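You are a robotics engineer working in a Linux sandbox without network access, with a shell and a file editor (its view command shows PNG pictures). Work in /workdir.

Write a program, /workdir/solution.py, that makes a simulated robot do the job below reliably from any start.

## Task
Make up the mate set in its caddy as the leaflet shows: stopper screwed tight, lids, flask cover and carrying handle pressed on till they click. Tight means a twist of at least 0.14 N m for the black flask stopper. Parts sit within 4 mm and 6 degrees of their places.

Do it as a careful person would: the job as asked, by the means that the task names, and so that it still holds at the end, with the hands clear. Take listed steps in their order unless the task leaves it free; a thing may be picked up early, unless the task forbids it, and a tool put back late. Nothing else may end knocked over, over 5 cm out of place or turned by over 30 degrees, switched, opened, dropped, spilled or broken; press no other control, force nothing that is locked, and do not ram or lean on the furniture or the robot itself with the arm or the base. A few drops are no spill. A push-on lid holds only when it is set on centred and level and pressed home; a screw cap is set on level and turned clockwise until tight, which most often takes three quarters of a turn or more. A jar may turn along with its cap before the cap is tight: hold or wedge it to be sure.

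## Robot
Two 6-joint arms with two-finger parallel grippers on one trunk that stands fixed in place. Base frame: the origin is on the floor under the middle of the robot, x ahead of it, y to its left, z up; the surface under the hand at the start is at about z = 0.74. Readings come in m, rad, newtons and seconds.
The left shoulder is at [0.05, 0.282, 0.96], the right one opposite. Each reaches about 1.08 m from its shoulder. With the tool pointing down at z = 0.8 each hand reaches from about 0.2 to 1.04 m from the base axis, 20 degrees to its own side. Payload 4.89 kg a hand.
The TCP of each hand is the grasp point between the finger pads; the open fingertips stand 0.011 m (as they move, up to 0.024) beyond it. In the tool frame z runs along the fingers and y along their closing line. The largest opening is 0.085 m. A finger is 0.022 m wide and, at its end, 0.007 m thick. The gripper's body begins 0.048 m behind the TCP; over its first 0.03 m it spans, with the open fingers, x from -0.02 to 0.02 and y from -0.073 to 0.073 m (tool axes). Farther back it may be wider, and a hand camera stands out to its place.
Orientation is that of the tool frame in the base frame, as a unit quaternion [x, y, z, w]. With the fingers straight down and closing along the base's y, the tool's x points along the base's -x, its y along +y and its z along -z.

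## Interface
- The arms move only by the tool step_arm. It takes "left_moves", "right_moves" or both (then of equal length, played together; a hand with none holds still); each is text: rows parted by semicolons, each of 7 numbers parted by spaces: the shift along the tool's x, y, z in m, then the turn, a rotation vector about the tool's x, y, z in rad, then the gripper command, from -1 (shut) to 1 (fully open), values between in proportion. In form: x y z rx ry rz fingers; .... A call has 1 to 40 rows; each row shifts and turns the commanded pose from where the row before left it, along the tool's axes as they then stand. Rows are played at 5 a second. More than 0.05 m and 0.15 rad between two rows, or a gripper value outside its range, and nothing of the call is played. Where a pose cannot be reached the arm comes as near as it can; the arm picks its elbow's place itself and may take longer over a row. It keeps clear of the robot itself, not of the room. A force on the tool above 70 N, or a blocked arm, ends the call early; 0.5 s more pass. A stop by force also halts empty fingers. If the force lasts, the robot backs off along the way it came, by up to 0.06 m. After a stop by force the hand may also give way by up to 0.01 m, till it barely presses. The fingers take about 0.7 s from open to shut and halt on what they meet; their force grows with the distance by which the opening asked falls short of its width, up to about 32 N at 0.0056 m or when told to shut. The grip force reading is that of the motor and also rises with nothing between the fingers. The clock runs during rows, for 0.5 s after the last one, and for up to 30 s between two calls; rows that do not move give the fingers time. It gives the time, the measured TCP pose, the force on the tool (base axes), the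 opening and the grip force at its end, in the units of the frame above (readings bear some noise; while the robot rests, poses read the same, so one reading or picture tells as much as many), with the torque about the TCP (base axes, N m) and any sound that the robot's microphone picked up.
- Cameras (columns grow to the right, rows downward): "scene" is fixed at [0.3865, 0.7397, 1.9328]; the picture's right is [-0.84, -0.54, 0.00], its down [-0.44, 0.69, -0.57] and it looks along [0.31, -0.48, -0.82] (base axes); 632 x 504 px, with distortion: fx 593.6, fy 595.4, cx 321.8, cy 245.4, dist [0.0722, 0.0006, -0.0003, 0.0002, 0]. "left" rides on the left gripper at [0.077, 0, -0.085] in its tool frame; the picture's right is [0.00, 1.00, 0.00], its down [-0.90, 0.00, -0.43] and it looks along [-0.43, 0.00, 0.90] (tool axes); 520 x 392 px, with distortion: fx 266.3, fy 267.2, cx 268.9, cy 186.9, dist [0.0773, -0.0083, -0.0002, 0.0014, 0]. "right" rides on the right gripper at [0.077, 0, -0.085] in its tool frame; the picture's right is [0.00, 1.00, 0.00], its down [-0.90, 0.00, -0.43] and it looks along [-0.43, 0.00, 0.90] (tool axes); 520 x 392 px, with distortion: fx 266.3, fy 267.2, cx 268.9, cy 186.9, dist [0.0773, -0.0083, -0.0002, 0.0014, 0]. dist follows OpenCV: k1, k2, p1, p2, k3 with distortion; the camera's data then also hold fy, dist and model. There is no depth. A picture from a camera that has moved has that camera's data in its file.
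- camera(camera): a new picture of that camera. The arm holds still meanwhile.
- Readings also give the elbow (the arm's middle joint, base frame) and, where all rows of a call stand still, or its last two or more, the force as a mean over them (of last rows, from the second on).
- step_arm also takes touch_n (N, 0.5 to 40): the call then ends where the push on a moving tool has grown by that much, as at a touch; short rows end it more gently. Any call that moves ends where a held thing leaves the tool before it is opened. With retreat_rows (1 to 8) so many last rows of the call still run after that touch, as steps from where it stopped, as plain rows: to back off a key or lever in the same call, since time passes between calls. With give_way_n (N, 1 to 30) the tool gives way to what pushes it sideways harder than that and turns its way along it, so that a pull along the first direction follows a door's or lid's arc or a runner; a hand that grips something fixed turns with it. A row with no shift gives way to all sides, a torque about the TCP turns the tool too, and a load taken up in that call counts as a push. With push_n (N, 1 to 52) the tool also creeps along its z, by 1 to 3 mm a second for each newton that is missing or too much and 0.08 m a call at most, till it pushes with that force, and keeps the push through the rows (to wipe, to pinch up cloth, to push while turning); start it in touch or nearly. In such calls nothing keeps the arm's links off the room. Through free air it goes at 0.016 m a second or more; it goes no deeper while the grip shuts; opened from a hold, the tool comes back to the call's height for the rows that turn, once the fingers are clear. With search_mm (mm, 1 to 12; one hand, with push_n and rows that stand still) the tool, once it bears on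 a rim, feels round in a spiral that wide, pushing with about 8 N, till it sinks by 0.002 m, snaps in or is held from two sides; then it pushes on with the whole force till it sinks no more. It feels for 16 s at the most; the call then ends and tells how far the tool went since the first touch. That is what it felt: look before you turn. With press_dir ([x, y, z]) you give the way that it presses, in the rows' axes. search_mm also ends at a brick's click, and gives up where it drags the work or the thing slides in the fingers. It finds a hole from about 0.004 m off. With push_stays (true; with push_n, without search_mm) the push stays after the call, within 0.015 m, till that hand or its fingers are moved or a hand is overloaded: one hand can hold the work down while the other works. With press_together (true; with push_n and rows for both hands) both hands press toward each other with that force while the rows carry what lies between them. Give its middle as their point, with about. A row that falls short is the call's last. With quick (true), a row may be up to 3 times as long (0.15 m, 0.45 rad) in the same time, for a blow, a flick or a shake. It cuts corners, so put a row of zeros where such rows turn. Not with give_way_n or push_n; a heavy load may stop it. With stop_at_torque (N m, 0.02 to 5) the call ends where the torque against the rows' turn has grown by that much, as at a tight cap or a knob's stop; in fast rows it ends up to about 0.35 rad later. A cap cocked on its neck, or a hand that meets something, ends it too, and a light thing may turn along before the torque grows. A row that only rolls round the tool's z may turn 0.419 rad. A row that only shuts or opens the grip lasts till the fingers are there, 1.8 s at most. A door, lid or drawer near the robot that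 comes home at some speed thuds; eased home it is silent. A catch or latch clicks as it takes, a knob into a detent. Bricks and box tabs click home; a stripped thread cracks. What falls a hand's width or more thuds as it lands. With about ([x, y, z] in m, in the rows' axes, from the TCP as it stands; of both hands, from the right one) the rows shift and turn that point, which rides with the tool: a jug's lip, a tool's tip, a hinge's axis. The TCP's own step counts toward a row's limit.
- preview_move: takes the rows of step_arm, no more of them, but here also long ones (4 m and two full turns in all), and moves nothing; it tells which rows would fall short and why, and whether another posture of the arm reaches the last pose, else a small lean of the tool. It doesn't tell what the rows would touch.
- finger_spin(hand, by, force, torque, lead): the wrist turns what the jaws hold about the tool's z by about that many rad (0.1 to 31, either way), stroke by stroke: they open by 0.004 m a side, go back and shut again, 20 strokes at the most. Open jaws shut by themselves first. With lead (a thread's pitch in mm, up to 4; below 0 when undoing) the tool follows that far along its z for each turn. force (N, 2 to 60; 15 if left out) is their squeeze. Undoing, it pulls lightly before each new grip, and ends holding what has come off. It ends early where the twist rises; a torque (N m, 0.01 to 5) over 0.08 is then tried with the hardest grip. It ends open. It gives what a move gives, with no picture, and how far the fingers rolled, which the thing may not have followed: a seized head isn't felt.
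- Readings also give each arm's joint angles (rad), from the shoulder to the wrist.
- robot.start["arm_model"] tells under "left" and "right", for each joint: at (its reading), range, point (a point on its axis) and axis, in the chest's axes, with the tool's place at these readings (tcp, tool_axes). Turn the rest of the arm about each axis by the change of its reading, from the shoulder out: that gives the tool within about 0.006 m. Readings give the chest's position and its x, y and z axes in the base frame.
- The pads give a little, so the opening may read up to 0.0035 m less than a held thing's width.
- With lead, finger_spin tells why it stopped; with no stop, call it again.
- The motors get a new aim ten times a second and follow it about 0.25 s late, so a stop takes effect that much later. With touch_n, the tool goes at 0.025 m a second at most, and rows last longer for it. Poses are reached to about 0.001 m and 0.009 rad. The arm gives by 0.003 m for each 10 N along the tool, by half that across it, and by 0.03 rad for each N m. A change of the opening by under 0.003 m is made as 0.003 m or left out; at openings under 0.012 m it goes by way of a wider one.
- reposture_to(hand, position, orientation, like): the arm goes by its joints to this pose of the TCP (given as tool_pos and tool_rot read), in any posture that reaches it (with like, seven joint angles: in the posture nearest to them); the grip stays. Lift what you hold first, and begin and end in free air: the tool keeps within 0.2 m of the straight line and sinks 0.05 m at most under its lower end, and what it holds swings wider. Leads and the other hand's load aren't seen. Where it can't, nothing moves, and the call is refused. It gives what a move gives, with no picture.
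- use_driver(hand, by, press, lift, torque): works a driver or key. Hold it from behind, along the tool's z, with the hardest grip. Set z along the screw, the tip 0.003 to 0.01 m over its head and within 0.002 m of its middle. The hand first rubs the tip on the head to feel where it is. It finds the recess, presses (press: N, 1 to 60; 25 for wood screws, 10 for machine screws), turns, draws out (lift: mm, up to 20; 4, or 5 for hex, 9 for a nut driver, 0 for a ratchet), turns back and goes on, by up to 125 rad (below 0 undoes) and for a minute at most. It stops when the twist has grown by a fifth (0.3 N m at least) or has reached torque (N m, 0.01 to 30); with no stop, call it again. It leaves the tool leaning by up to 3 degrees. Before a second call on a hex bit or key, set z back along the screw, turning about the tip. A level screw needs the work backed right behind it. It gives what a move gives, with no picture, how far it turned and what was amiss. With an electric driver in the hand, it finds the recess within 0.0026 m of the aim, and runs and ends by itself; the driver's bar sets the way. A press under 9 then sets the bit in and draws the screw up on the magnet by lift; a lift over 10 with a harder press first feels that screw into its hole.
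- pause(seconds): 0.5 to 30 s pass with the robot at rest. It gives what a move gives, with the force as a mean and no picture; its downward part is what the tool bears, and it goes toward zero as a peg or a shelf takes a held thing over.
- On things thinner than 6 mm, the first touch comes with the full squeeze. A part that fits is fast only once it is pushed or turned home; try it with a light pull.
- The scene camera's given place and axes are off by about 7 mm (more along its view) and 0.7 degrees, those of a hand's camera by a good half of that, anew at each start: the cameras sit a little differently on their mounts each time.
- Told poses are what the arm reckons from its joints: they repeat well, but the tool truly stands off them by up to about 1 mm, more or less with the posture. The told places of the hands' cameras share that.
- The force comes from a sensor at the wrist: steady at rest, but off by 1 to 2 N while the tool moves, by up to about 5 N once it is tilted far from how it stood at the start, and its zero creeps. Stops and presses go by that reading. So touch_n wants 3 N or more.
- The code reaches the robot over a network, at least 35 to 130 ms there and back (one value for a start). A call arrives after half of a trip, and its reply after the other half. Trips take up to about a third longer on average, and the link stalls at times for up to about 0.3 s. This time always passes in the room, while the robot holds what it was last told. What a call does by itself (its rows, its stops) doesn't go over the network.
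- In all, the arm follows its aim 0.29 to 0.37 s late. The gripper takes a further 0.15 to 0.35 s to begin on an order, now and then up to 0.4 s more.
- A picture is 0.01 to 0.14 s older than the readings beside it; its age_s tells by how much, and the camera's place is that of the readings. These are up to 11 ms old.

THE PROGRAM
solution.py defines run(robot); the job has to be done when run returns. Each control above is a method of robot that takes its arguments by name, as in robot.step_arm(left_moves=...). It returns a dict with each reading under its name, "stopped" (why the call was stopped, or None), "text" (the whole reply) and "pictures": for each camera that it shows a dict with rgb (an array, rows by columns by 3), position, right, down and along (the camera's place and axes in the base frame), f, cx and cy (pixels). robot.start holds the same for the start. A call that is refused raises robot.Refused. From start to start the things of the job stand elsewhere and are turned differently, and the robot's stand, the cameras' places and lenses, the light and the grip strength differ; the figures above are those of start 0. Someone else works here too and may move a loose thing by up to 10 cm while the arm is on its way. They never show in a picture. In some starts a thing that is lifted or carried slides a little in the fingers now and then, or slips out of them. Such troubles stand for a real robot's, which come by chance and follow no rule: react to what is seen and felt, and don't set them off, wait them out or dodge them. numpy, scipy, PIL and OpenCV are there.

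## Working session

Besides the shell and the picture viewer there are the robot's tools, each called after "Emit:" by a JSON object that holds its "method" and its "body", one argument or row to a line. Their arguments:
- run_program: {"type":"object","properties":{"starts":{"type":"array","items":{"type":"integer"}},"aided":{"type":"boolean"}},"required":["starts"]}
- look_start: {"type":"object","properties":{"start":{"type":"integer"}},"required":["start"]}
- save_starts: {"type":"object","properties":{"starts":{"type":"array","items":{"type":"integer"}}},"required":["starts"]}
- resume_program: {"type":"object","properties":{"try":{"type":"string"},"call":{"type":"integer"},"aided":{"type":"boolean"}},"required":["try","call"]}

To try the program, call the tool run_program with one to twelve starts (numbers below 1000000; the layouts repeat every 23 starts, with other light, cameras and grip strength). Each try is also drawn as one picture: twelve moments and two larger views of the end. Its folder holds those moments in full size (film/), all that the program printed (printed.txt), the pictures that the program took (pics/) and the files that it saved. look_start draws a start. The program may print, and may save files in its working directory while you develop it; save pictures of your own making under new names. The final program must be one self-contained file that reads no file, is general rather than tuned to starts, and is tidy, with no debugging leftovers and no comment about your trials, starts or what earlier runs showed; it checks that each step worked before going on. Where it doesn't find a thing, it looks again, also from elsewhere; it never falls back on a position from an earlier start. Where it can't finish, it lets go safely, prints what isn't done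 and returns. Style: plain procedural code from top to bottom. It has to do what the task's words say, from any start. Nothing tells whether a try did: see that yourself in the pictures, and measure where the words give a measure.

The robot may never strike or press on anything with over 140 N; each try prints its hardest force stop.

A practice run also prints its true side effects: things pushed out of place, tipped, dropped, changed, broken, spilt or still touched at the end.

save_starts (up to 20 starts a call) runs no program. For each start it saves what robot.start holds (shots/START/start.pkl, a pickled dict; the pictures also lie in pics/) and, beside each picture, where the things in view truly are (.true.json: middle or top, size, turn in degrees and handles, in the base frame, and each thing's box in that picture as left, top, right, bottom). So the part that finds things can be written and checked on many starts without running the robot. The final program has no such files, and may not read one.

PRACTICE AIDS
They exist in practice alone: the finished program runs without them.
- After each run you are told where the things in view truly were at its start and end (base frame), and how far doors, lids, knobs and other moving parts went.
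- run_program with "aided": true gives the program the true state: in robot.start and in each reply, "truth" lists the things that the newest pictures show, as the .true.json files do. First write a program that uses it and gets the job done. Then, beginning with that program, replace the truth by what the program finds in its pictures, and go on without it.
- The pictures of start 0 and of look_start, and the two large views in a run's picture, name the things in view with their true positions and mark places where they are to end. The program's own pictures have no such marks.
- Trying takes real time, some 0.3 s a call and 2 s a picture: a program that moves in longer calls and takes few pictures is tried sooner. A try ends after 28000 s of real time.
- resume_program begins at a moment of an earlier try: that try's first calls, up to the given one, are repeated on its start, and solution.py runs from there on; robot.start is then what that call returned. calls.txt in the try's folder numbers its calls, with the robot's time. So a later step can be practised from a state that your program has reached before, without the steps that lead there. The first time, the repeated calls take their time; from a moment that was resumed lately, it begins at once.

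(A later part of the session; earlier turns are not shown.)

```bash
cd /workdir/dev; cat p3_parts.py p7_track.py
```

```text
# ---------------------------------------------------------------- the set and its surroundings

DIVIDERS = ('divider 1', 'divider 2', 'divider 3')
POURERS = ('pourer 1', 'pourer 2')


def caddy_model():
    slots = (-68, 0, 68)
    walls = [box((-140.6, 140.6), (31 * s, 40 * s), (0, 46), 'brown') for s in BOTH]
    walls += [box((133 * s, 140.6 * s), (-40, 40), (0, 46), 'brown') for s in BOTH]
    tubes = [drum(3, 56, 10.6, 'dark', 'b', x=68 * s, y=-50) for s in BOTH]
    tubes += [drum(15, 46, 7.8, 'steel', 'b', x=147.8 * s) for s in BOTH]
    edges = [cage((-140.6, 140.6), (-39.8, 39.8), (0, 46)), frame((-133, 133), (-31, 31), 46)]
    edges += [ring([68 * s, -50, 56], 9.1) for s in BOTH] + [ring([147.8 * s, 0, 46], 5.6) for s in BOTH]
    edges += [line([x + 4.5 * k, 31.5 * s, 46], [x + 4.5 * k, 34.5 * s, 46], 1.5) for x in slots for k in BOTH for s in BOTH]
    return model(tubes, walls + [box((-133, 133), (-31, 31), (0, 8), 'brown')], edges, kind='caddy', size=0.04)


def left_board_model():
    stands = [drum(0, 38, 11.5, 'pine', 'b', x=110, y=y) for y in (20, 80)] + [drum(0, 16, 17.2, 'pine', 'b', x=-90)]
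    cleats = [box((x + 3.5 * s, x + 9 * s), (-90, -60), (0, 10), 'pine') for x in (10, 55, 100) for s in BOTH]
    return model(stands, [box((-139.6, 139.6), (-124.6, 124.6), (-11, 0), 'pine')] + cleats,
                 [frame((-139.6, 139.6), (-124.6, 124.6), 0)], kind='board', size=0.12)


def right_board_model():
    stands = [drum(0, 27, 8.8, 'pine', 'b', x=148 * s, y=-100) for s in BOTH]
    return model(stands, [box((-159.6, 159.6), (-119.7, 119.7), (-11, 0), 'pine')],
                 [frame((-159.6, 159.6), (-119.7, 119.7), 0)], kind='board', size=0.12)


def handle_model():
    rods = [rod([148 * s, 0, 0], [148 * s, 0, 190.5], 3.9, 'steel') for s in BOTH]
    rods += [rod([148 * s, 0, 190.5], [134.5 * s, 0, 204], 3.9, 'steel') for s in BOTH]
    rods += [rod([134.5 * s, 0, 204], [48 * s, 0, 204], 3.9, 'steel') for s in BOTH]
    return model(rods + [rod([-48, 0, 204], [48, 0, 204], 9.9, 'brown', 'ab')], kind='arch', size=0.01)


def tin_model(colour):
    return model([drum(0, 64.5, 27.6, colour, caps='a'), drum(64.5, 76, 25, 'steel', 'b')],
                 edges=[ring([0, 0, 76], 22.7)], kind='round', size=0.027, colour=colour)


def cap_model(radius, height, top, colour):
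    return model([drum(0, height - 1.5, radius, colour, 'a'), drum(height - 1.5, height, top, colour, 'b', 'b')],
                 edges=[ring([0, 0, 0], radius - 2.6)], kind='round', size=0.02, colour=colour)


MODELS = {
    'table': model(boxes=[box((-8, 830), (-800, 600), (-50, 0))],
                   edges=[line([0, -500, 0], [0, 575, 0], 10), line([0, 575, 0], [300, 575, 0], 10)]),
    'unseen': model(boxes=[box((0, 830), (-1000, 1000), (0, 260))]),
    'tub and wall': model(boxes=[box((105, 465), (-800, -530), (0, 116)), box((-400, 830), (-900, -825), (0, 900)),
                                 box((535, 830), (-900, -765), (0, 900))]),
    'chain': model(boxes=[box((535, 830), (545, 575), (0, 900))]),
    'leaflet': model(boxes=[box((0, 2), (-210, 210), (0, 297), 'white'), box((2, 40), (-205, 205), (25, 290), 'white')],
                     edges=[cage((0, 0.1), (-210, 210), (0, 297), 10)], kind='leaflet', size=0.1, colour='white'),
    'left board': dict(left_board_model(), colour='pine'),
    'right board': dict(right_board_model(), colour='pine'),
    'caddy': dict(caddy_model(), colour='brown'),
    'flask': model([drum(0, 128, 27.6, 'blue', caps='a'), drum(128, 142, 24.2, 'steel', 'b')],
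                   edges=[ring([0, 0, 142], 15.7)], kind='round', size=0.027, colour='blue'),
    'green tin': tin_model('green'),
    'red tin': tin_model('red'),
    'mate': model([drum(0, 66, 27.6, 'brown', 'a', 'a'), drum(66, 80, 28.2, 'steel')],
                  edges=[ring([0, 0, 80], 23.7)], kind='round', size=0.027, colour='brown'),
    'stopper': model([drum(0, 13.3, 12.9, 'black', 'a', 'a'), drum(13.3, 26.7, 19.9, 'black', caps='a'),
                      drum(26.7, 29, 18.4, 'black', 'b', 'b')], kind='round', size=0.014, colour='black'),
    'green lid': cap_model(28.4, 36, 28.3, 'green'),
    'red lid': cap_model(28.4, 36, 28.3, 'red'),
    'cover': cap_model(27.6, 40, 26.6, 'steel'),
    'straw': model([drum(0, 3, 4, 'steel', 'a'), drum(3, 29, 6.4, 'steel', ''), drum(29, 150, 3.3, 'steel', 'b'),
                    drum(98, 106, 4.6, 'steel', '')], kind='round', size=0.003, colour='steel'),
    'brush': model([drum(0, 40, 6.7, 'white'), drum(40, 66, 1.4, 'steel', ''), drum(66, 124.5, 5.9, 'yellow')],
                   kind='round', size=0.005, colour='yellow'),
    'handle': dict(handle_model(), colour='brown'),
}
MODELS.update(dict.fromkeys(DIVIDERS, model(
    boxes=[box((-3, 3), (-34.3, 34.3), (0, 66), 'brown')], edges=[cage((-3, 3), (-34.3, 34.3), (0, 66))],
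    kind='plate', size=0.01, colour='brown')))
MODELS.update(dict.fromkeys(POURERS, model(
    [drum(0, 8, 20.2, 'white', 'a'), drum(8, 10.3, 24.4, 'white', 'b', 'b'), drum(10.3, 26, 8.8, 'white', 'b')],
    edges=[ring([0, 0, 26.3], 5.7)], kind='round', size=0.014, colour='white')))


# ---------------------------------------------------------------- keeping track of the room

SURVEYS = [   # for the left hand: x, y, yaw, lean and opening
    [(0.72, 0.33, 0, 0, 0.085), (0.84, 0.33, 0, 0.2, 0.085), (0.80, 0.42, 1.4, 0, 0.06), (0.78, 0.30, -1.57, 0, 0.03),
     (0.72, 0.05, -1.3, 0.1, 0.085), (0.78, 0.20, 2.4, 0, 0.085)],
    [(0.62, 0.45, 0.5, 0, 0.085), (0.80, 0.55, 0.5, 0.2, 0.085), (0.88, 0.40, -0.5, 0.3, 0.06), (0.88, 0.15, 0.6, 0.2, 0.03),
     (0.80, 0.05, -0.3, 0.2, 0.085), (0.64, 0.10, 0, 0, 0.085), (0.70, 0.30, -2.2, 0, 0.085)]]
RACKS = {'divider 1': ('left board', 10, -75), 'divider 2': ('left board', 55, -75), 'divider 3': ('left board', 100, -75),
         'straw': ('left board', 110, 20), 'brush': ('left board', 110, 80), 'handle': ('right board', 0, -100)}
FIXTURES = ('left board', 'right board', 'leaflet')
LOOSE = ('caddy', 'handle', *DIVIDERS, 'straw', 'brush', 'flask', 'mate', 'green tin', 'red tin', 'green lid', 'red lid',
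         'stopper', *POURERS, 'cover')
RESTING = np.array([0.006, 0.006, 0.0005, 0.02, 0.02, 0.05])
STANDING = np.array([0.006, 0.006, 0.0003, 0.002, 0.002, 0.05])
GRIPPED = np.array([0.004, 0.0002, 0.002, 0.003, 0.06, 0.003])
WATCHED = np.array([0.003, 0.002, 0.003, 0.03, 0.03, 0.02])
NEAR, FAR = (3, 2, 2), (12, 8, 5, 3, 2)     # how many pixels off an edge is looked for, round by round

packed = {}     # name: what it is packed on, and its place there
done = set()    # the parts that are home and fast, and the caddy once it stands at its working place


def look(robot, hand):
    """Takes a picture with a hand's camera, whose place also tells the tool's pose more finely than the readings."""
    arm = arms[hand]
    view = arm['view'] = make_view(hand, robot.camera(camera=hand)['pictures'][hand])
    arm['offset'] = 0.7 * arm['offset'] + 0.3 * (view['tool'][:3, 3] - arm['told'][:3, 3])
    arm['at'] = view['tool']
    return view


def park(robot, hand):
    """Takes a hand out of the other's way; with a load it stays over the table."""
    goal = facing([table_edge() + 0.11 if arms[hand]['held'] else 0.5, 0.5 * arms[hand]['side'], 1.1], 0)
    while arms[hand]['held'] and goal[2, 3] < 1.25 and clearance(hand, goal[None], arms[hand]['width'], load_of(hand))[0] < 0.02:
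        goal[2, 3] += 0.03
    if np.linalg.norm(arms[hand]['at'][:3, 3] - goal[:3, 3]) > 0.02:
        travel(robot, hand, goal)


def survey(robot, number):
    """Pictures of the whole table from each hand that is free."""
    views = []
    for hand in HANDS:
        if not arms[hand]['held']:
            park(robot, other(hand))
            for x, y, yaw, lean, width in SURVEYS[number % 2]:
                goal = facing([x, 0.06 + y * arms[hand]['side'], 1.09], yaw * arms[hand]['side'], lean)
                if clearance(hand, goal[None], WIDEST)[0] > 0.01:
                    arms[hand]['grip'] = 2 * width / WIDEST - 1
                    travel(robot, hand, goal)
                    views.append(look(robot, hand))
    return views


def calibrate(views):
    """Corrects the camera mounts and the poses of all things together."""
    poses = {name: levelled(name, T) if name in LOOSE else T for name, T in world.items() if name in LOOSE + FIXTURES[:2]}
    priors = {name: (T, play_of(name, T)) for name, T in poses.items()}
    world.update(fit(views, priors, (5, 3, 2, 2), HANDS))


def play_of(name, T):
    """How far a thing that rests at that pose may be off."""
    return STANDING if name in packed or abs(T[2, 2]) > 1 - 1e-9 or abs(T[2, 2]) < 1e-9 else RESTING


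def levelled(name, T):
    """The pose, made exact if the thing is packed or seems to stand or lie on level ground."""
    m = MODELS[name]
    if name in packed:
        seat = world[packed[name][0]] @ packed[name][1]
        return pose(np.r_[T[:2, 3], seat[2, 3]], seat[:3, :3]) if m['kind'] == 'round' else seat
    up = unit(T[2, :3] * (np.abs(T[2, :3]) > 0.12))
    level = T @ pose(m['centre']) @ swing(up, T[2, :3]) @ pose(-m['centre'])
    points = apply(level, m['hull'])
    under = ground(points[points[:, 2] < points[:, 2].min() + 0.006])
    gap = points[:, 2].min() - under[0]
    return pose(-Z * gap) @ level if abs(up[2]) in (0, 1) and np.ptp(under) == 0 and abs(gap) < 0.006 else T


def usual_poses(name):
    """Where a thing would be in its rack, and in its seat."""
    places = [(RACKS[name][0], (*RACKS[name][1:], 0))] if name in RACKS else []
    places += [STEPS[name][:2]] if name in STEPS and done else []
    return [world[host] @ pose(np.array(at) * MM) for host, at in places if host in world]


def missing():
    return [name for name in FIXTURES + LOOSE if name not in world and name not in [arm['held'] for arm in arms.values()]]


def find_missing(views, names):
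    for name in missing():
        if name in names and search(name, views, usual_poses(name)) and name in LOOSE:
            world[name] = levelled(name, world[name])


def find_table(views):
    """Finds the table's edges, starting from the boards on it. What stands at its ends goes with it."""
    guesses = [world[board][:3, 3] - [0.213, 0.3125 * side, 0.011] for board, side in zip(FIXTURES, BOTH) if board in world]
    if guesses:
        T = pose([*np.mean(guesses, axis=0)[:2], world['table'][2, 3]])
        T = fit(views, {'table': (T, np.array([0.02, 0.02] + [1e-5] * 4))}, (18, 10, 5, 3))['table']
        world['table'] = world['tub and wall'] = world['chain'] = T


def learn_room(robot):
    """The first survey: finds the cameras' mounts and everything on the table."""
    world['table'] = world['unseen'] = pose([0.6, 0, 0.74])
    for hand in HANDS:
        glide(robot, hand, raised(hand, arms[hand]['at'], 1.09))
    views = []
    for number in range(2):
        views += survey(robot, number)
        for hand in HANDS if number == 0 else ():
            find_mount(hand, [view for view in views if view['hand'] == hand][1:4])
        unseen = world.pop('unseen')
        for names in (FIXTURES + ('caddy',), FIXTURES + LOOSE):
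            find_missing(views, names)
            calibrate(views)
        find_table(views)
        dev_report(views)  # DEV
        if not missing():
            return
        world['unseen'] = unseen
    del world['unseen']


def move_in_mind(name, T):
    """Notes a new pose of a thing, and with it that of everything that is packed on it."""
    change, world[name] = T @ inverse(world[name]), T
    for part in [part for part in packed if packed[part][0] == name]:
        move_in_mind(part, change @ world[part])


def fitted(name, views, T, play, spans, pivot=None):
    """The verdict on the pose near T that the views show, with that pose."""
    T = fit(views, {name: (T, play)}, spans, pivot=pivot)[name]
    verdict = judge(views, name, T)
    return dict(verdict, pose=T, merit=verdict['edges'] + verdict['weakest'])


def borne_out(verdict):
    """Enough for a thing that is expected at that very place, even in shade."""
    return verdict['count'] > 12 and verdict['edges'] > 0.4 and verdict['edges'] + verdict['colour'] > 0.88


def confirm(name, views):
    """Corrects a thing's pose from the views; tells whether it is still there. A far fit must beat a near one clearly."""
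    T = levelled(name, world[name])
    near, far = (fitted(name, views, T, play_of(name, T), spans) for spans in (NEAR, FAR))
    best = far if far['merit'] > near['merit'] + 0.15 else near
    dev_verdict('far' if best is far else 'near', name, T, best['pose'], best)  # DEV
    if borne_out(best):
        move_in_mind(name, best['pose'])
    return borne_out(best)


def expect(name, views):
    if not confirm(name, views):
        raise Trouble('the %s is not where it should be' % name)


def confirm_load(hand, views):
    """Corrects the pose of the held thing in the fingers, in which it may have slid or swung."""
    arm, tool = arms[hand], arms[hand]['at']
    name, play = arm['held'], GRIPPED if views[0]['hand'] == hand else WATCHED
    trials = [fitted(name, views, tool @ pose(Z * slide * MM) @ arm['hold'], play, spans, tool)
              for slide, spans in ((0, NEAR), (0, FAR), (3, NEAR), (6, NEAR), (9, NEAR), (12, FAR))]
    changes = [difference(tool, trial['pose'] @ inverse(arm['hold'])) for trial in trials]
    best = trials[np.argmax([trial['merit'] - np.abs(change) @ [50, 0, 5, 0, 1, 0] for trial, change in zip(trials, changes)])]
    dev_verdict('load', name, tool @ arm['hold'], best['pose'], best, tool)  # DEV
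    dev_held(hand, best['pose'])  # DEV
    if not borne_out(best):
        raise Trouble('the %s does not sit in the fingers as it was taken' % name)
    arm['hold'] = inverse(tool) @ best['pose']
    for view in views:
        view['loads'][name] = best['pose']


def look_again(robot, number):
    """A new survey after a mishap: what is no longer where it was is looked for."""
    views = survey(robot, number)
    for name in [name for name in FIXTURES[:2] + LOOSE if name in world]:
        near = best_views(views, apply(world[name], MODELS[name]['centre']), 4)
        if name in packed:
            verdict, laden = judge(near, name, world[name]), name in [host for host, _ in packed.values()]
            dev_verdict('packed', name, world[name], world[name], verdict)  # DEV
            if verdict['count'] > 40 and verdict['edges'] < 0.25 and verdict['colour'] < 0.4 and not laden:
                del packed[name], world[name]
                done.discard(name)
        elif near and not confirm(name, near):
            before = {gone: world.pop(gone) for gone in [name] + (list(packed) if name == 'caddy' else [])}
            if name in FIXTURES + ('caddy',):
                now = world[name] if search(name, views) else before[name]
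                world.update(before)
                move_in_mind(name, now)
    find_missing(views, FIXTURES + LOOSE)
    dev_report(views)  # DEV


def look_round(robot, hand, name, T):
    """Pictures of a thing at that pose from up to three sides."""
    m, views = MODELS[name], []
    middle, others = apply(T, m['centre']), {known: U for known, U in world.items() if known != name}
    tools = np.array([facing(middle, yaw, lean) @ pose(-Z * (back + m['reach']))
                      for yaw in circle(12) for lean in (0, 0.35, 0.7) for back in (0.09, 0.2)])
    set_fingers(robot, hand, WIDEST)
    tools = tools[clearance(hand, tools, WIDEST) > 0.025]
    shares = np.array([in_sight(taken_from(arms[hand]['view'], U), apply(T, m['hull'][::4]), others).mean() for U in tools])
    rays = (tools @ CAMERA)[:, :3, 3] - middle
    merits = shares ** 3 * rays[:, 2] / dot(rays, rays) ** 1.5
    rays /= np.linalg.norm(rays, axis=1, keepdims=True)
    while len(views) < 3 and merits.any():
        k = merits.argmax()
        if route(hand, tools[k]):
            travel(robot, hand, tools[k])
            views.append(look(robot, hand))
            merits *= np.minimum(np.linalg.norm(rays - rays[k], axis=1), 0.8)
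        merits[k] = 0
    if not views:
        raise Trouble('there is no way to look at the %s' % name)
    return views


def inspect(robot, name):
    """Looks closely at a thing, to tell how it stands or lies."""
    m, T = MODELS[name], world[name]
    hand = min(HANDS, key=lambda hand: np.linalg.norm(arms[hand]['base'] - apply(T, m['centre'])))
    park(robot, other(hand))
    views = look_round(robot, hand, name, T)
    poses = [T] + rough_poses(name, views, apply(T, patch_of(m).mean(0)))[:6]
    if not adopt_best(name, findings(name, views, poses, (9, 6, 3, 2, 2))):
        del world[name]
        raise Trouble('the %s is not where it should be' % name)
    world[name] = levelled(name, world[name])
    dev_verdict('inspect', name, T, world[name], judge(views, name, world[name]))  # DEV
    dev_rest(name)  # DEV
```

```bash
cd /workdir; for s in 45 23 51 44 71 75 35 88; do echo "--- $s"; awk '/==== straw/{f=1} /==== brush/{f=0} f' runs/022_start$s/log.txt | head -n 48 | cut -c1-170; done | head -n 130
```

```text
--- 45
==== straw call 511 t 1122
plan straw left pitch 0 lean 0/0 roll 5/60 open 31/31 room 12.2/9.4 to [733.3  54.2 746.1]
#515 pic left
  near straw [0.2 0.3 0. ] [ 0.  0. -0.] n45 e70 w67 c50
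#517 t1138 step l {'touch_n': 6} F [-0.3 -0.7  0.8] M [11. -8.  5.] w31.3 
#518 pic left
  near straw [ 0.1 -0.   0. ] [0. 0. 0.] n107 e71 w64 c48
width 6.8 6.6
grip off [-0.2  0.  -0.4 -6.1 -3.6 -2.6]
#521 pic left
  load straw [ 2.2 -0.1 -0.5] [ 0.1  1.7 -0. ] n38 e72 w54 c48
     held est-true [-2.9 -0.6 -0.5] T2/0
#523 pic left
  load straw [-0.5  0.  -0.1] [-0.  -0.3  0. ] n40 e71 w68 c64
     held est-true [ 0.8  1.7 -0.1] T0/2
  near caddy [-0.7  0.8 -0.2] [ 0.   0.  -0.1] n291 e58 w55 c89
#526 pic left
  load straw [ 3.6 -0.  -0.6] [ 0.   2.4 -0. ] n40 e65 w63 c63
     held est-true [2.9 3.9 0.1] T3/1
     host caddy est-true [-0.8 -0.3 -0.2] T0/0
#528 t1156 step l {'touch_n': 5} F [ 0.  -0.4  0.5] M [ 4. -2.  3.] w6.8 stop 4: touch
#529 pic left
  load straw [ 2.  -0.1 -0.4] [ 0.1  1.1 -0. ] n46 e57 w56 c63
     held est-true [5.  5.6 0.5] T1/4
touch (0, 0) 50.8 [-2.9  0.7 50.8  1.4 16.6  3.1]
#531 t1158 step l {'touch_n': 5} F [ 0.3 -0.1  1.5] M [3. 1. 2.] w6.8 stop 4: touch
touch (0, 1) 50.8 [ 0.3  0.5 50.8 -3.5 -0.4 -6. ]
#533 t1161 step l {'touch_n': 5} F [0. 0. 1.] M [0. 0. 3.] w6.8 stop 4: touch
touch (0, -1) 50.7 [-0.2  0.2 50.7  6.1 -2.1  3.4]
#535 t1164 step l {'touch_n': 5} F [ 0.1 -0.9  1.5] M [8. 1. 3.] w6.8 stop 7: touch
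touch (1.3, 0) 40.2 [ 1.4 -0.3 40.2 -2.1 -1.1  4.9]
#537 t1166 step l {'touch_n': 5} F [-0.5 -1.   0.9] M [1. 3. 3.] w6.8 stop 4: touch
touch (-1.3, 0) 40.2 [-2.1 -0.7 40.2 -0.3  2.7 -4. ]
#539 t1168 step l {'touch_n': 5} F [-0.3 -0.6  0.7] M [ 5. -5.  2.] w6.8 stop 3: touch
touch (1.4, 1.8) 40.2 [ 0.7  1.5 40.2  0.4  4.5 -3.9]
#541 t1170 step l {'touch_n': 5} F [ 0.3 -0.1  1.9] M [-1. -3.  4.] w6.8 stop 4: touch
touch (-1.4, -1.8) 40.0 [-0.1 -1.2 40.  -1.  -3.7  4.9]
#542 t1172 step l {'push_n': 5} F [0. 0. 5.] M [4. 5. 3.] w6.8 
pressed 5 39.9
#545 pic left
  near caddy [ 0.2  0.  -0.1] [0. 0. 0.] n235 e54 w53 c77
  far straw [ 8.3  0.6 -0. ] [0. 0. 0.] n39 e57 w48 c66
  TRUTH steel mate straw [-42.  -82.5  41. ] T 121 ftz [0.735, 0.827] est-true [-24.1 -25.4  39.9]
--- 23
==== straw call 682 t 1516
plan straw left pitch 0 lean 0/0 roll -7/64 open 31/31 room 12.2/9.0 to [792.4 -22.9 746.1]
#686 pic left
  near straw [ 0.6 -0.4  0. ] [ 0. -0. -0.] n41 e77 w76 c50
#688 t1532 step l {'touch_n': 6} F [-0.7  0.8  0.9] M [-14. -13.  -2.] w30.5 
#689 pic left
  near straw [ 0.  -0.2  0. ] [ 0. -0.  0.] n105 e77 w76 c49
width 7.3 6.6
grip off [-0.2  0.1  0.3 -2.5  2.6 -2.1]
#692 pic left
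  load straw [ 3.4 -0.1 -0.4] [ 0.1  2.1 -0. ] n40 e73 w40 c48
     held est-true [-2.8 -1.4 -0.7] T2/0
#694 pic left
  load straw [-0.5 -0.  -0.1] [-0.  -0.4  0. ] n35 e77 w58 c53
     held est-true [-1.2 -2.9  0.7] T1/2
  near caddy [ 0.4 -2.5  0.1] [0.  0.  0.2] n206 e68 w65 c78
#697 pic left
  load straw [ 1.2  0.  -0.2] [-0.   0.8  0. ] n31 e73 w52 c51
     held est-true [-2.  -3.2  0.6] T1/2
     host caddy est-true [-0.5 -0.7  0.1] T0/0
#699 t1547 step l {'touch_n': 5} F [-0.1  0.4  1.6] M [-11.  -6.  -3.] w7.3 stop 5: touch
#700 pic left
  load straw [ 0.9  0.  -0.1] [-0.   0.6  0. ] n25 e77 w62 c51
     held est-true [-2.8 -4.7  0.2] T1/2
touch (0, 0) 50.2 [-1.8  0.3 50.2  1.1 12.5  4.2]
#702 t1549 step l {'touch_n': 5} F [-0.1  0.2  1.6] M [-9. -9. -3.] w7.3 stop 4: touch
touch (0, 1) 49.9 [-0.3  0.  49.9 -5.8  1.   6. ]
#704 t1552 step l {'touch_n': 5} F [-0.3  0.7  1.4] M [-17.  -9.  -4.] w7.3 stop 4: touch
touch (0, -1) 49.9 [ 0.5 -0.5 49.9  3.8 -2.6 -3.8]
#706 t1554 step l {'touch_n': 5} F [-0.3  0.6  1.3] M [-10.  -4.  -2.] w7.3 stop 4: touch
touch (1.3, 0) 49.9 [ 1.2  0.9 49.9  0.  -1.2 -3.9]
#708 t1556 step l {'touch_n': 5} F [-0.1  0.9  1.5] M [-16.  -5.  -3.] w7.3 stop 4: touch
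touch (-1.3, 0) 50.0 [-1.  -0.6 50.  -0.2 -1.2  6.1]
#710 t1558 step l {'touch_n': 5} F [-0.2  0.7  1.8] M [-14.  -1.  -2.] w7.3 stop 4: touch
touch (1.4, 1.8) 49.8 [ 0.9  1.  49.8 -2.3  4.  -2.1]
#712 t1561 step l {'touch_n': 5} F [-0.3  0.8  1.6] M [-14.  -6.  -1.] w7.3 stop 3: touch
touch (-1.4, -1.8) 49.9 [-0.8 -1.6 49.9  0.4 -5.6 -2.1]
#714 t1563 step l {'touch_n': 5} F [-0.2  0.9  1.4] M [-18.  -8.  -4.] w7.3 stop 4: touch
touch (1.4, -1.8) 49.9 [ 1.2 -1.7 49.9 -2.4  4.  -0.3]
#716 t1565 step l {'touch_n': 5} F [-0.1  0.7  1.1] M [-13.  -3.  -2.] w7.3 stop 3: touch
touch (-1.4, 1.8) 49.8 [-2.1  1.8 49.8 -2.4  4.  -0.3]
#718 t1568 step l {'touch_n': 5} F [-0.4  0.6  1.8] M [-13. -11.  -3.] w7.3 stop 4: touch
touch (0, 3) 49.8 [-0.5  3.5 49.8  8.2 -2.2 -1.9]
#720 t1570 step l {'touch_n': 5} F [-0.1  0.3  1.2] M [-12.  -5.  -2.] w7.3 stop 4: touch
touch (0, -3) 50.1 [ 0.6 -2.5 50.1 -1.  -3.   6.1]
TROUBLE the straw does not go in
#727 pic right
#729 pic right
--- 51
==== straw call 420 t 896
plan straw left pitch 0 lean 0/0 roll 2/60 open 31/31 room 12.2/7.7 to [732.9  51.8 746.1]
#423 pic left
  near straw [0.3 0.7 0. ] [ 0.  0. -0.] n44 e72 w70 c49
#425 t907 step l {'touch_n': 6} F [-0.3 -0.4  0.2] M [ 5. -5.  3.] w30.8 
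#426 pic left
  near straw [ 0.  -0.1  0.1] [0. 0. 0.] n107 e75 w68 c48
width 6.8 6.6
grip off [-0.3 -0.3 -0.   0.3 -3.3  1.7]
#429 pic left
  load straw [ 4.3 -0.  -0.6] [ 0.   2.8 -0. ] n43 e74 w65 c49
     held est-true [-2.9 -0.6  0.6] T3/0
#431 pic left
  load straw [-1.5 -0.1 -0. ] [ 0.1 -1.2 -0. ] n46 e78 w57 c53
     held est-true [-1.3 -0.5  0.6] T1/2
  near caddy [-0.2  0.2  0.1] [0. 0. 0.] n260 e75 w73 c74
#434 pic left
  load straw [ 1.4  0.  -0.2] [-0.  1.  0.] n28 e83 w70 c51
     held est-true [-2.5 -1.5  1.1] T1/2
     host caddy est-true [0.9 0.9 0.1] T0/0
#436 t922 step l {'touch_n': 5} F [-0.3 -0.1  0.8] M [ 0. -9.  2.] w6.8 stop 5: touch
#437 pic left
  load straw [ 0.3  0.  -0. ] [-0.   0.2  0. ] n24 e91 w72 c51
     held est-true [-2.7 -2.2  0.4] T0/3
touch (0, 0) 50.3 [ 0.2 -1.1 50.3 -7.9  1.2 -4.2]
#439 t924 step l {'touch_n': 5} F [ 0.  -0.3  0.9] M [ 2. -3.  2.] w6.8 stop 4: touch
touch (0, 1) 50.2 [-0.4  1.9 50.2  5.   5.  -5.5]
#441 t927 step l {'touch_n': 5} F [-0.6 -0.5  1. ] M [  6. -12.   1.] w6.8 stop 4: touch
touch (0, -1) 50.2 [ 0.4 -1.1 50.2 -0.7 -3.7  5.1]
#443 t929 step l {'touch_n': 5} F [-0.5 -0.1  0.8] M [ 3. -5.  1.] w6.8 stop 3: touch
touch (1.3, 0) 50.3 [ 0.9 -0.3 50.3 -0.7 -3.7  5.1]
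#445 t931 step l {'touch_n': 5} F [-0.2 -0.2  1. ] M [ 1. -3.  1.] w6.8 stop 4: touch
touch (-1.3, 0) 50.3 [-1.7  1.1 50.3  5.   5.  -3.6]
#447 t933 step l {'touch_n': 5} F [-0.1 -0.9  0.7] M [13. -3.  2.] w6.8 stop 3: touch
touch (1.4, 1.8) 50.5 [ 1.6  1.9 50.5 -0.4 -3.6 -3.8]
#449 t936 step l {'touch_n': 5} F [-0.6 -0.4  0.9] M [  5. -13.   1.] w6.8 stop 3: touch
```

```bash
cd /workdir; for s in 44 71 75 35 88; do echo "--- $s"; awk '/==== straw/{f=1} /==== handle/{f=0} f' runs/022_start$s/log.txt | grep -v "^#" | head -n 40 | cut -c1-150; done | head -n 170; cat dev/pic.py
```

```text
--- 44
==== straw call 419 t 903
plan straw left pitch 0 lean 0/0 roll 7/56 open 31/31 room 12.2/10.1 to [802.1  -7.4 745.9]
  near straw [ 0.2 -0.5  0. ] [ 0.  0. -0.] n46 e76 w75 c49
  near straw [-0.1  0.   0. ] [0. 0. 0.] n110 e78 w71 c48
width 6.9 6.6
grip off [ 0.  -0.1 -0.  -2.1 -0.1  0. ]
  load straw [ 2.5 -0.  -0.3] [ 0.   1.3 -0. ] n44 e74 w57 c48
     held est-true [-2.4 -0.3 -0.2] T1/0
  load straw [-0.2 -0.1 -0.2] [ 0.  -0.2 -0. ] n46 e82 w74 c52
     held est-true [-1.8 -0.2 -0.3] T0/1
  near caddy [ 0.  -0.2  0.1] [0.  0.  0.1] n222 e71 w61 c81
  load straw [ 1.4  0.  -0.2] [-0.   0.9  0. ] n35 e74 w66 c52
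     held est-true [-2.5 -0.8  0.7] T1/1
     host caddy est-true [-0.4  0.7  0.1] T0/0
  load straw [ 0.3  0.  -0. ] [-0.   0.2  0. ] n26 e92 w73 c50
     held est-true [-3.5 -1.7 -0.1] T0/2
touch (0, 0) 49.9 [-1.1  0.4 49.9  2.   6.9  1.8]
touch (0, 1) 50.0 [ 0.1  0.6 50.  -2.   2.6  3.4]
touch (0, -1) 50.1 [-0.4 -0.3 50.1  4.6 -3.6 -6.6]
touch (1.3, 0) 50.2 [ 1.  -0.1 50.2 -1.9  2.6  1.5]
touch (-1.3, 0) 50.3 [-0.5 -0.5 50.3 -4.5  1.3  1.4]
touch (1.4, 1.8) 50.1 [ 1.6  2.2 50.1  2.6 -3.   1.5]
touch (-1.4, -1.8) 50.0 [-1.6 -1.6 50.   2.7 -3.  -6.7]
touch (1.4, -1.8) 50.2 [ 1.4 -2.7 50.2 -4.5  1.3  1.4]
touch (-1.4, 1.8) 50.1 [-0.8  3.1 50.1  2.5 -3.   3.5]
touch (0, 3) 50.2 [ 0.4  2.8 50.2  2.5 -3.   3.5]
touch (0, -3) 50.2 [-0.  -3.3 50.2 -4.3  1.4 -7.4]
TROUBLE the straw does not go in
  near left board [ 0.8 -0.4  0.3] [ 0.1 -0.2 -0.1] n194 e77 w74 c81
  near right board [ 0.4 -0.4  0.5] [0.2 0.2 0. ] n759 e80 w76 c90
  near caddy [ 1.2 -0.5  0.2] [-0.  -0.  -0.1] n788 e60 w58 c78
  near handle [ 0.2 -0.2  0.2] [-0.  -0.1 -0. ] n800 e72 w63 c74
  packed divider 1 [0. 0. 0.] [0. 0. 0.] n74 e53 w42 c70
  packed divider 2 [0. 0. 0.] [0. 0. 0.] n45 e43 w41 c45
  packed divider 3 [0. 0. 0.] [0. 0. 0.] n16 e62 w54 c56
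  near brush [ 0.1 -0.4 -0. ] [-0. -0. -0.] n36 e77 w66 c77
  packed flask [0. 0. 0.] [0. 0. 0.] n152 e49 w40 c89
  packed mate [0. 0. 0.] [0. 0. 0.] n95 e61 w55 c59
  packed green tin [0. 0. 0.] [0. 0. 0.] n58 e37 w25 c44
  packed red tin [0. 0. 0.] [0. 0. 0.] n29 e49 w40 c55
--- 71
==== straw call 490 t 1085
plan straw left pitch 0 lean 0/0 roll 5/44 open 31/31 room 12.2/12.2 to [661.3 138.  746. ]
  near straw [0.6 0.  0. ] [ 0.  0. -0.] n43 e75 w73 c50
  near straw [-0.1  0.   0.1] [0. 0. 0.] n108 e75 w74 c49
width 6.9 6.6
grip off [-0.5 -0.   0.2 -2.5 -0.8 -0.4]
  load straw [ 3.3  0.1 -0.1] [-0.   1.7  0. ] n42 e72 w58 c48
     held est-true [-1.9  0.1  0.2] T2/0
  load straw [-3.1  0.3  0.3] [-0.2 -2.   0. ] n36 e69 w54 c57
     held est-true [ 1.3  1.3 -0. ] T2/2
  near caddy [ 0.4 -0.2 -0.1] [ 0. -0.  0.] n342 e70 w66 c82
  load straw [ 0.5  0.  -0.2] [-0.   0.3  0. ] n38 e82 w64 c56
     held est-true [0.6 1.1 0. ] T1/1
     host caddy est-true [ 1.7  0.9 -0.1] T0/0
touch (0, 0) 0.2 [ 0.5 -0.6  0.2 -5.5 -2.3  0.3]
pressed 5 0.1
  near caddy [ 0.   0.3 -0. ] [-0. -0. -0.] n330 e66 w62 c80
  near straw [ 0.8 -0.2 -0. ] [0. 0. 0.] n44 e75 w63 c63
  TRUTH steel mate straw [-67.  -48.5  81. ] T 0 ftz [0.746, 0.896] est-true [ 0.5  1.9 -0.1]
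==== brush call 510 t 1120
plan brush left pitch 0 lean 0/0 roll 0/24 open 36/36 room 12.0/12.0 to [662.3   2.1 746. ]
  near brush [-0.2 -0.2 -0. ] [-0.  0.  0.] n51 e72 w46 c69
  near brush [0.1 0.1 0. ] [-0. -0.  0.] n117 e75 w51 c80
width 11.6 11.6
grip off [-0.1 -0.7 -0.   1.7  4.8  0.2]
  load brush [ 0.2  0.1 -0.2] [-0.1 -1.1 -0. ] n49 e77 w67 c62
     held est-true [ 0.8  0.7 -0.4] T1/0
  load brush [ 0.8 -0.  -1.1] [ 0.  -0.4 -0. ] n48 e82 w68 c58
     held est-true [0.3 1.  0.9] T1/1
  near caddy [ 0.2 -0.1  0.1] [-0. -0.  0.] n288 e68 w64 c83
  load brush [ 0.4 -0.  -0.8] [ 0.  -0.1 -0. ] n48 e84 w72 c58
     held est-true [-0.4  0.7  1.6] T0/2
     host caddy est-true [1.9 1.1 0.1] T0/0
touch (0, 0) 2.2 [ 0.6  0.1  2.2 -3.  -1.9 -0.3]
pressed 5 2.2
  near caddy [0.  0.1 0.1] [ 0.  -0.1 -0. ] n309 e70 w64 c86
  near brush [-0.7 -0.3  0. ] [-0.  0. -0.] n40 e79 w48 c60
  TRUTH straw brush [ 68.  -48.5  68. ] T 0 ftz [0.746, 0.871] est-true [-0.2  0.8  0.3]
--- 75
==== straw call 662 t 1528
plan straw left pitch 5 lean 5/5 roll 140/-134 open 31/31 room 12.0/8.5 to [ 771.3 -117.9  746. ]
  near straw [-0.1  0.1  0. ] [ 0. -0. -0.] n31 e67 w66 c56
  near straw [-0.3 -0.3  0. ] [-0.  0. -0.] n88 e73 w73 c62
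width 7.2 6.6
grip off [ 0.3 -0.8 -0.   8.6  3.2  1.9]
  load straw [2.4 0.  0. ] [-0.   0.9 -0. ] n33 e76 w56 c61
     held est-true [ 2.  -1.8 -0.5] T1/0
  load straw [-2.5  0.2 -0. ] [-0.1 -1.7 -0. ] n30 e80 w65 c59
     held est-true [-0.2 -1.5 -0.3] T2/1
  near caddy [-0.3 -0.  -0.2] [-0.   0.   0.1] n322 e60 w56 c75
  load straw [-0.6  0.1 -0.1] [-0.  -0.4 -0. ] n33 e77 w61 c59
     held est-true [-0.7 -2.  -1.1] T0/1
     host caddy est-true [ 0.  -0.3 -0.2] T0/0
touch (0, 0) -0.3 [ 0.1  1.  -0.3  5.6 -0.5  3.3]
pressed 5 -0.3
  near caddy [-0.  -0.1 -0.1] [ 0.  0. -0.] n295 e57 w55 c77
  near straw [0.5 0.2 0. ] [ 0.  0. -0.] n27 e68 w61 c56
  TRUTH steel mate straw [-67.4 -49.9  81. ] T 0 ftz [0.746, 0.896] est-true [ 0.6 -0.9 -0.2]
==== brush call 683 t 1572
plan brush left pitch 0 lean 0/0 roll 0/14 open 36/36 room 12.0/12.0 to [810.9  11.9 745.8]
  near brush [ 0.2 -0.1 -0. ] [ 0.  0. -0.] n48 e72 w49 c68
  near brush [-0.2  0.2 -0. ] [-0. -0.  0.] n112 e74 w52 c79
width 12.0 11.6
grip off [ 0.1  0.3  0.2 -5.4 -5.4 -5.1]
  load brush [ 0.2 -0.2 -0. ] [ 0.1 -1.   0. ] n47 e76 w66 c59
     held est-true [ 0.7 -0.5 -1.1] T1/0
  load brush [ 0.  -0.1 -0.1] [ 0.  -0.2  0. ] n45 e62 w59 c59
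     held est-true [ 0.6 -0.8 -0.8] T0/1
  near caddy [ 0.4  0.2 -0. ] [-0. -0.  0.] n297 e75 w69 c79
  load brush [ 0.3  0.1 -0.4] [-0. -0.  0.] n47 e69 w67 c56
     held est-true [ 0.3 -0.4 -0.8] T0/1
     host caddy est-true [ 0.4 -0.2 -0. ] T0/0
touch (0, 0) 0.2 [-1.9 -0.4  0.2 -5.1  4.7  0.8]
pressed 5 0.1
  near caddy [-0.3 -0.1  0. ] [ 0. -0. -0.] n234 e77 w72 c74
  far brush [-3.   0.4 -0. ] [-0. -0. -0.] n37 e69 w40 c60
  TRUTH straw brush [ 68.  -48.3  68. ] T 0 ftz [0.746, 0.871] est-true [-1.  -0.6  0.3]
--- 35
==== straw call 497 t 1124
plan straw left pitch 5 lean 5/5 roll 143/50 open 31/31 room 12.0/12.0 to [773.  21. 746.]
  far straw [0.4 3.1 0. ] [ 0. -0. -0.] n38 e77 w75 c58
  near straw [ 0. -0.  0.] [ 0. -0.  0.] n98 e77 w75 c64
width 7.2 6.6
grip off [-0.  -0.2 -0.  -1.3  0.2  0.5]
  load straw [ 2.2 -0.1  0.1] [0.  1.3 0. ] n36 e73 w67 c62
     held est-true [3.  0.6 1.2] T1/0
  load straw [-1.5 -0.1  0.1] [ 0.1 -1.   0. ] n34 e80 w58 c59
     held est-true [0.4 0.8 1.2] T1/1
  near caddy [-0.1  0.6  0.1] [ 0. -0. -0.] n258 e58 w53 c82
  load straw [0.  0.1 0.2] [-0.1  0.1 -0. ] n35 e79 w54 c52
     held est-true [0.4 0.8 1.4] T0/0
     host caddy est-true [1.  1.5 0.1] T0/0
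touch (0, 0) 1.2 [-0.1 -0.5  1.2 -3.3 -0.2  0.7]
pressed 5 1.1
  near caddy [-0.3 -0.2  0.1] [0. 0. 0.] n206 e71 w62 c68
  near straw [0.9 0.6 0. ] [-0. -0. -0.] n38 e72 w67 c52
  TRUTH steel mate straw [-68.1 -50.3  81. ] T 0 ftz [0.746, 0.896] est-true [1.4 1.9 0.1]
==== brush call 517 t 1163
plan brush left pitch 5 lean 5/5 roll 141/30 open 36/36 room 11.9/11.9 to [751.4 155.6 746.1]
  near brush [-0.1  2.4 -0. ] [ 0. -0.  0.] n44 e67 w46 c64
  near brush [ 0.1 -0.1 -0. ] [ 0. -0. -0.] n105 e71 w46 c77
width 12.0 11.6
grip off [-0.5  0.1  0.3  1.9  0.7 -0.1]
  load brush [-0.9 -0.   2.8] [0.  0.1 0. ] n47 e65 w56 c62
     held est-true [-1.2  2.5 -2. ] T0/0
  load brush [ 0.2 -0.2 -0.4] [ 0.1 -0.2  0. ] n46 e64 w60 c60
     held est-true [ 2.6  1.2 -1.8] T0/1
  near caddy [0.3 0.3 0.1] [ 0. -0. -0.] n269 e59 w54 c78
  load brush [ 0.2 -0.  -0.1] [-0.   0.1 -0. ] n47 e72 w69 c58
     held est-true [ 2.2  1.8 -1.8] T0/1
     host caddy est-true [1.  1.6 0.1] T0/0
touch (0, 0) -1.4 [ 0.1  0.1 -1.4 -1.4  4.3  2.3]
pressed 5 -1.4
  near caddy [-0.2 -0.1  0.2] [0.  0.  0.1] n248 e68 w59 c76
  near brush [ 0.5  0.5 -0. ] [-0.  0.  0.] n36 e58 w30 c60
  TRUTH straw brush [ 67.9 -48.6  68. ] T 0 ftz [0.746, 0.871] est-true [2.8 2.3 0.4]
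--- 88
==== straw call 540 t 1042
plan straw left pitch 0 lean 0/0 roll 2/34 open 31/31 room 12.2/11.5 to [704.7  30.2 746.1]
  near straw [ 0.1 -0.3  0. ] [ 0.  0. -0.] n43 e77 w76 c50
  near straw [ 0.1 -0.4 -0. ] [ 0. -0. -0.] n105 e75 w74 c48
width 7.3 6.6
grip off [ 0.3  0.   0.6  1.2  3.2 -2.4]
  load straw [ 2.8 -0.  -0.3] [ 0.   1.7 -0. ] n37 e67 w42 c48
     held est-true [-2.5 -1.5  0.7] T2/0
  load straw [-1.9  0.4  0. ] [-0.2 -1.3 -0. ] n35 e75 w60 c61
     held est-true [-0.7 -1.1  0.4] T1/2
  near caddy [ 0.1 -0.4  0.1] [-0.  -0.1 -0.1] n296 e65 w62 c93
# pic.py run call[:x0,y0,x1,y1][r] ... : overlay with the state at the NEXT picture (i.e. after fits); 'r' = raw
exec(open('/workdir/dev/lab.py').read())
tp=tape(sys.argv[1]); ims=[]; labs=[]; sc=float(os.environ.get('S',1.5))
for a in sys.argv[2:]:
    raw=a.endswith('r'); a=a.rstrip('r'); k,*c=a.split(':'); k=int(k); c=[int(x) for x in c[0].split(',')] if c else None
    v=view_at(tp,k); h=v['hand']
    if not raw:
        if arms[h]['held']: confirm_load(h,[v])
        if 'caddy' in world and in_sight(v,apply(world['caddy'],MODELS['caddy']['edges'][:,:3]),{}).sum()>50: confirm('caddy',[v])
    if raw:
        im=cv2.resize(np.clip(v['image']*float(os.environ.get('G',1)),0,255).astype(np.uint8),None,fx=sc,fy=sc,interpolation=cv2.INTER_CUBIC)
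        if c: im=im[int(c[1]*sc):int(c[3]*sc),int(c[0]*sc):int(c[2]*sc)]
    else: im=overlay(v,scale=sc,crop=c)
    ims.append(im); labs.append(k)
show(ims,int(os.environ.get('C',2)),label=labs)
```

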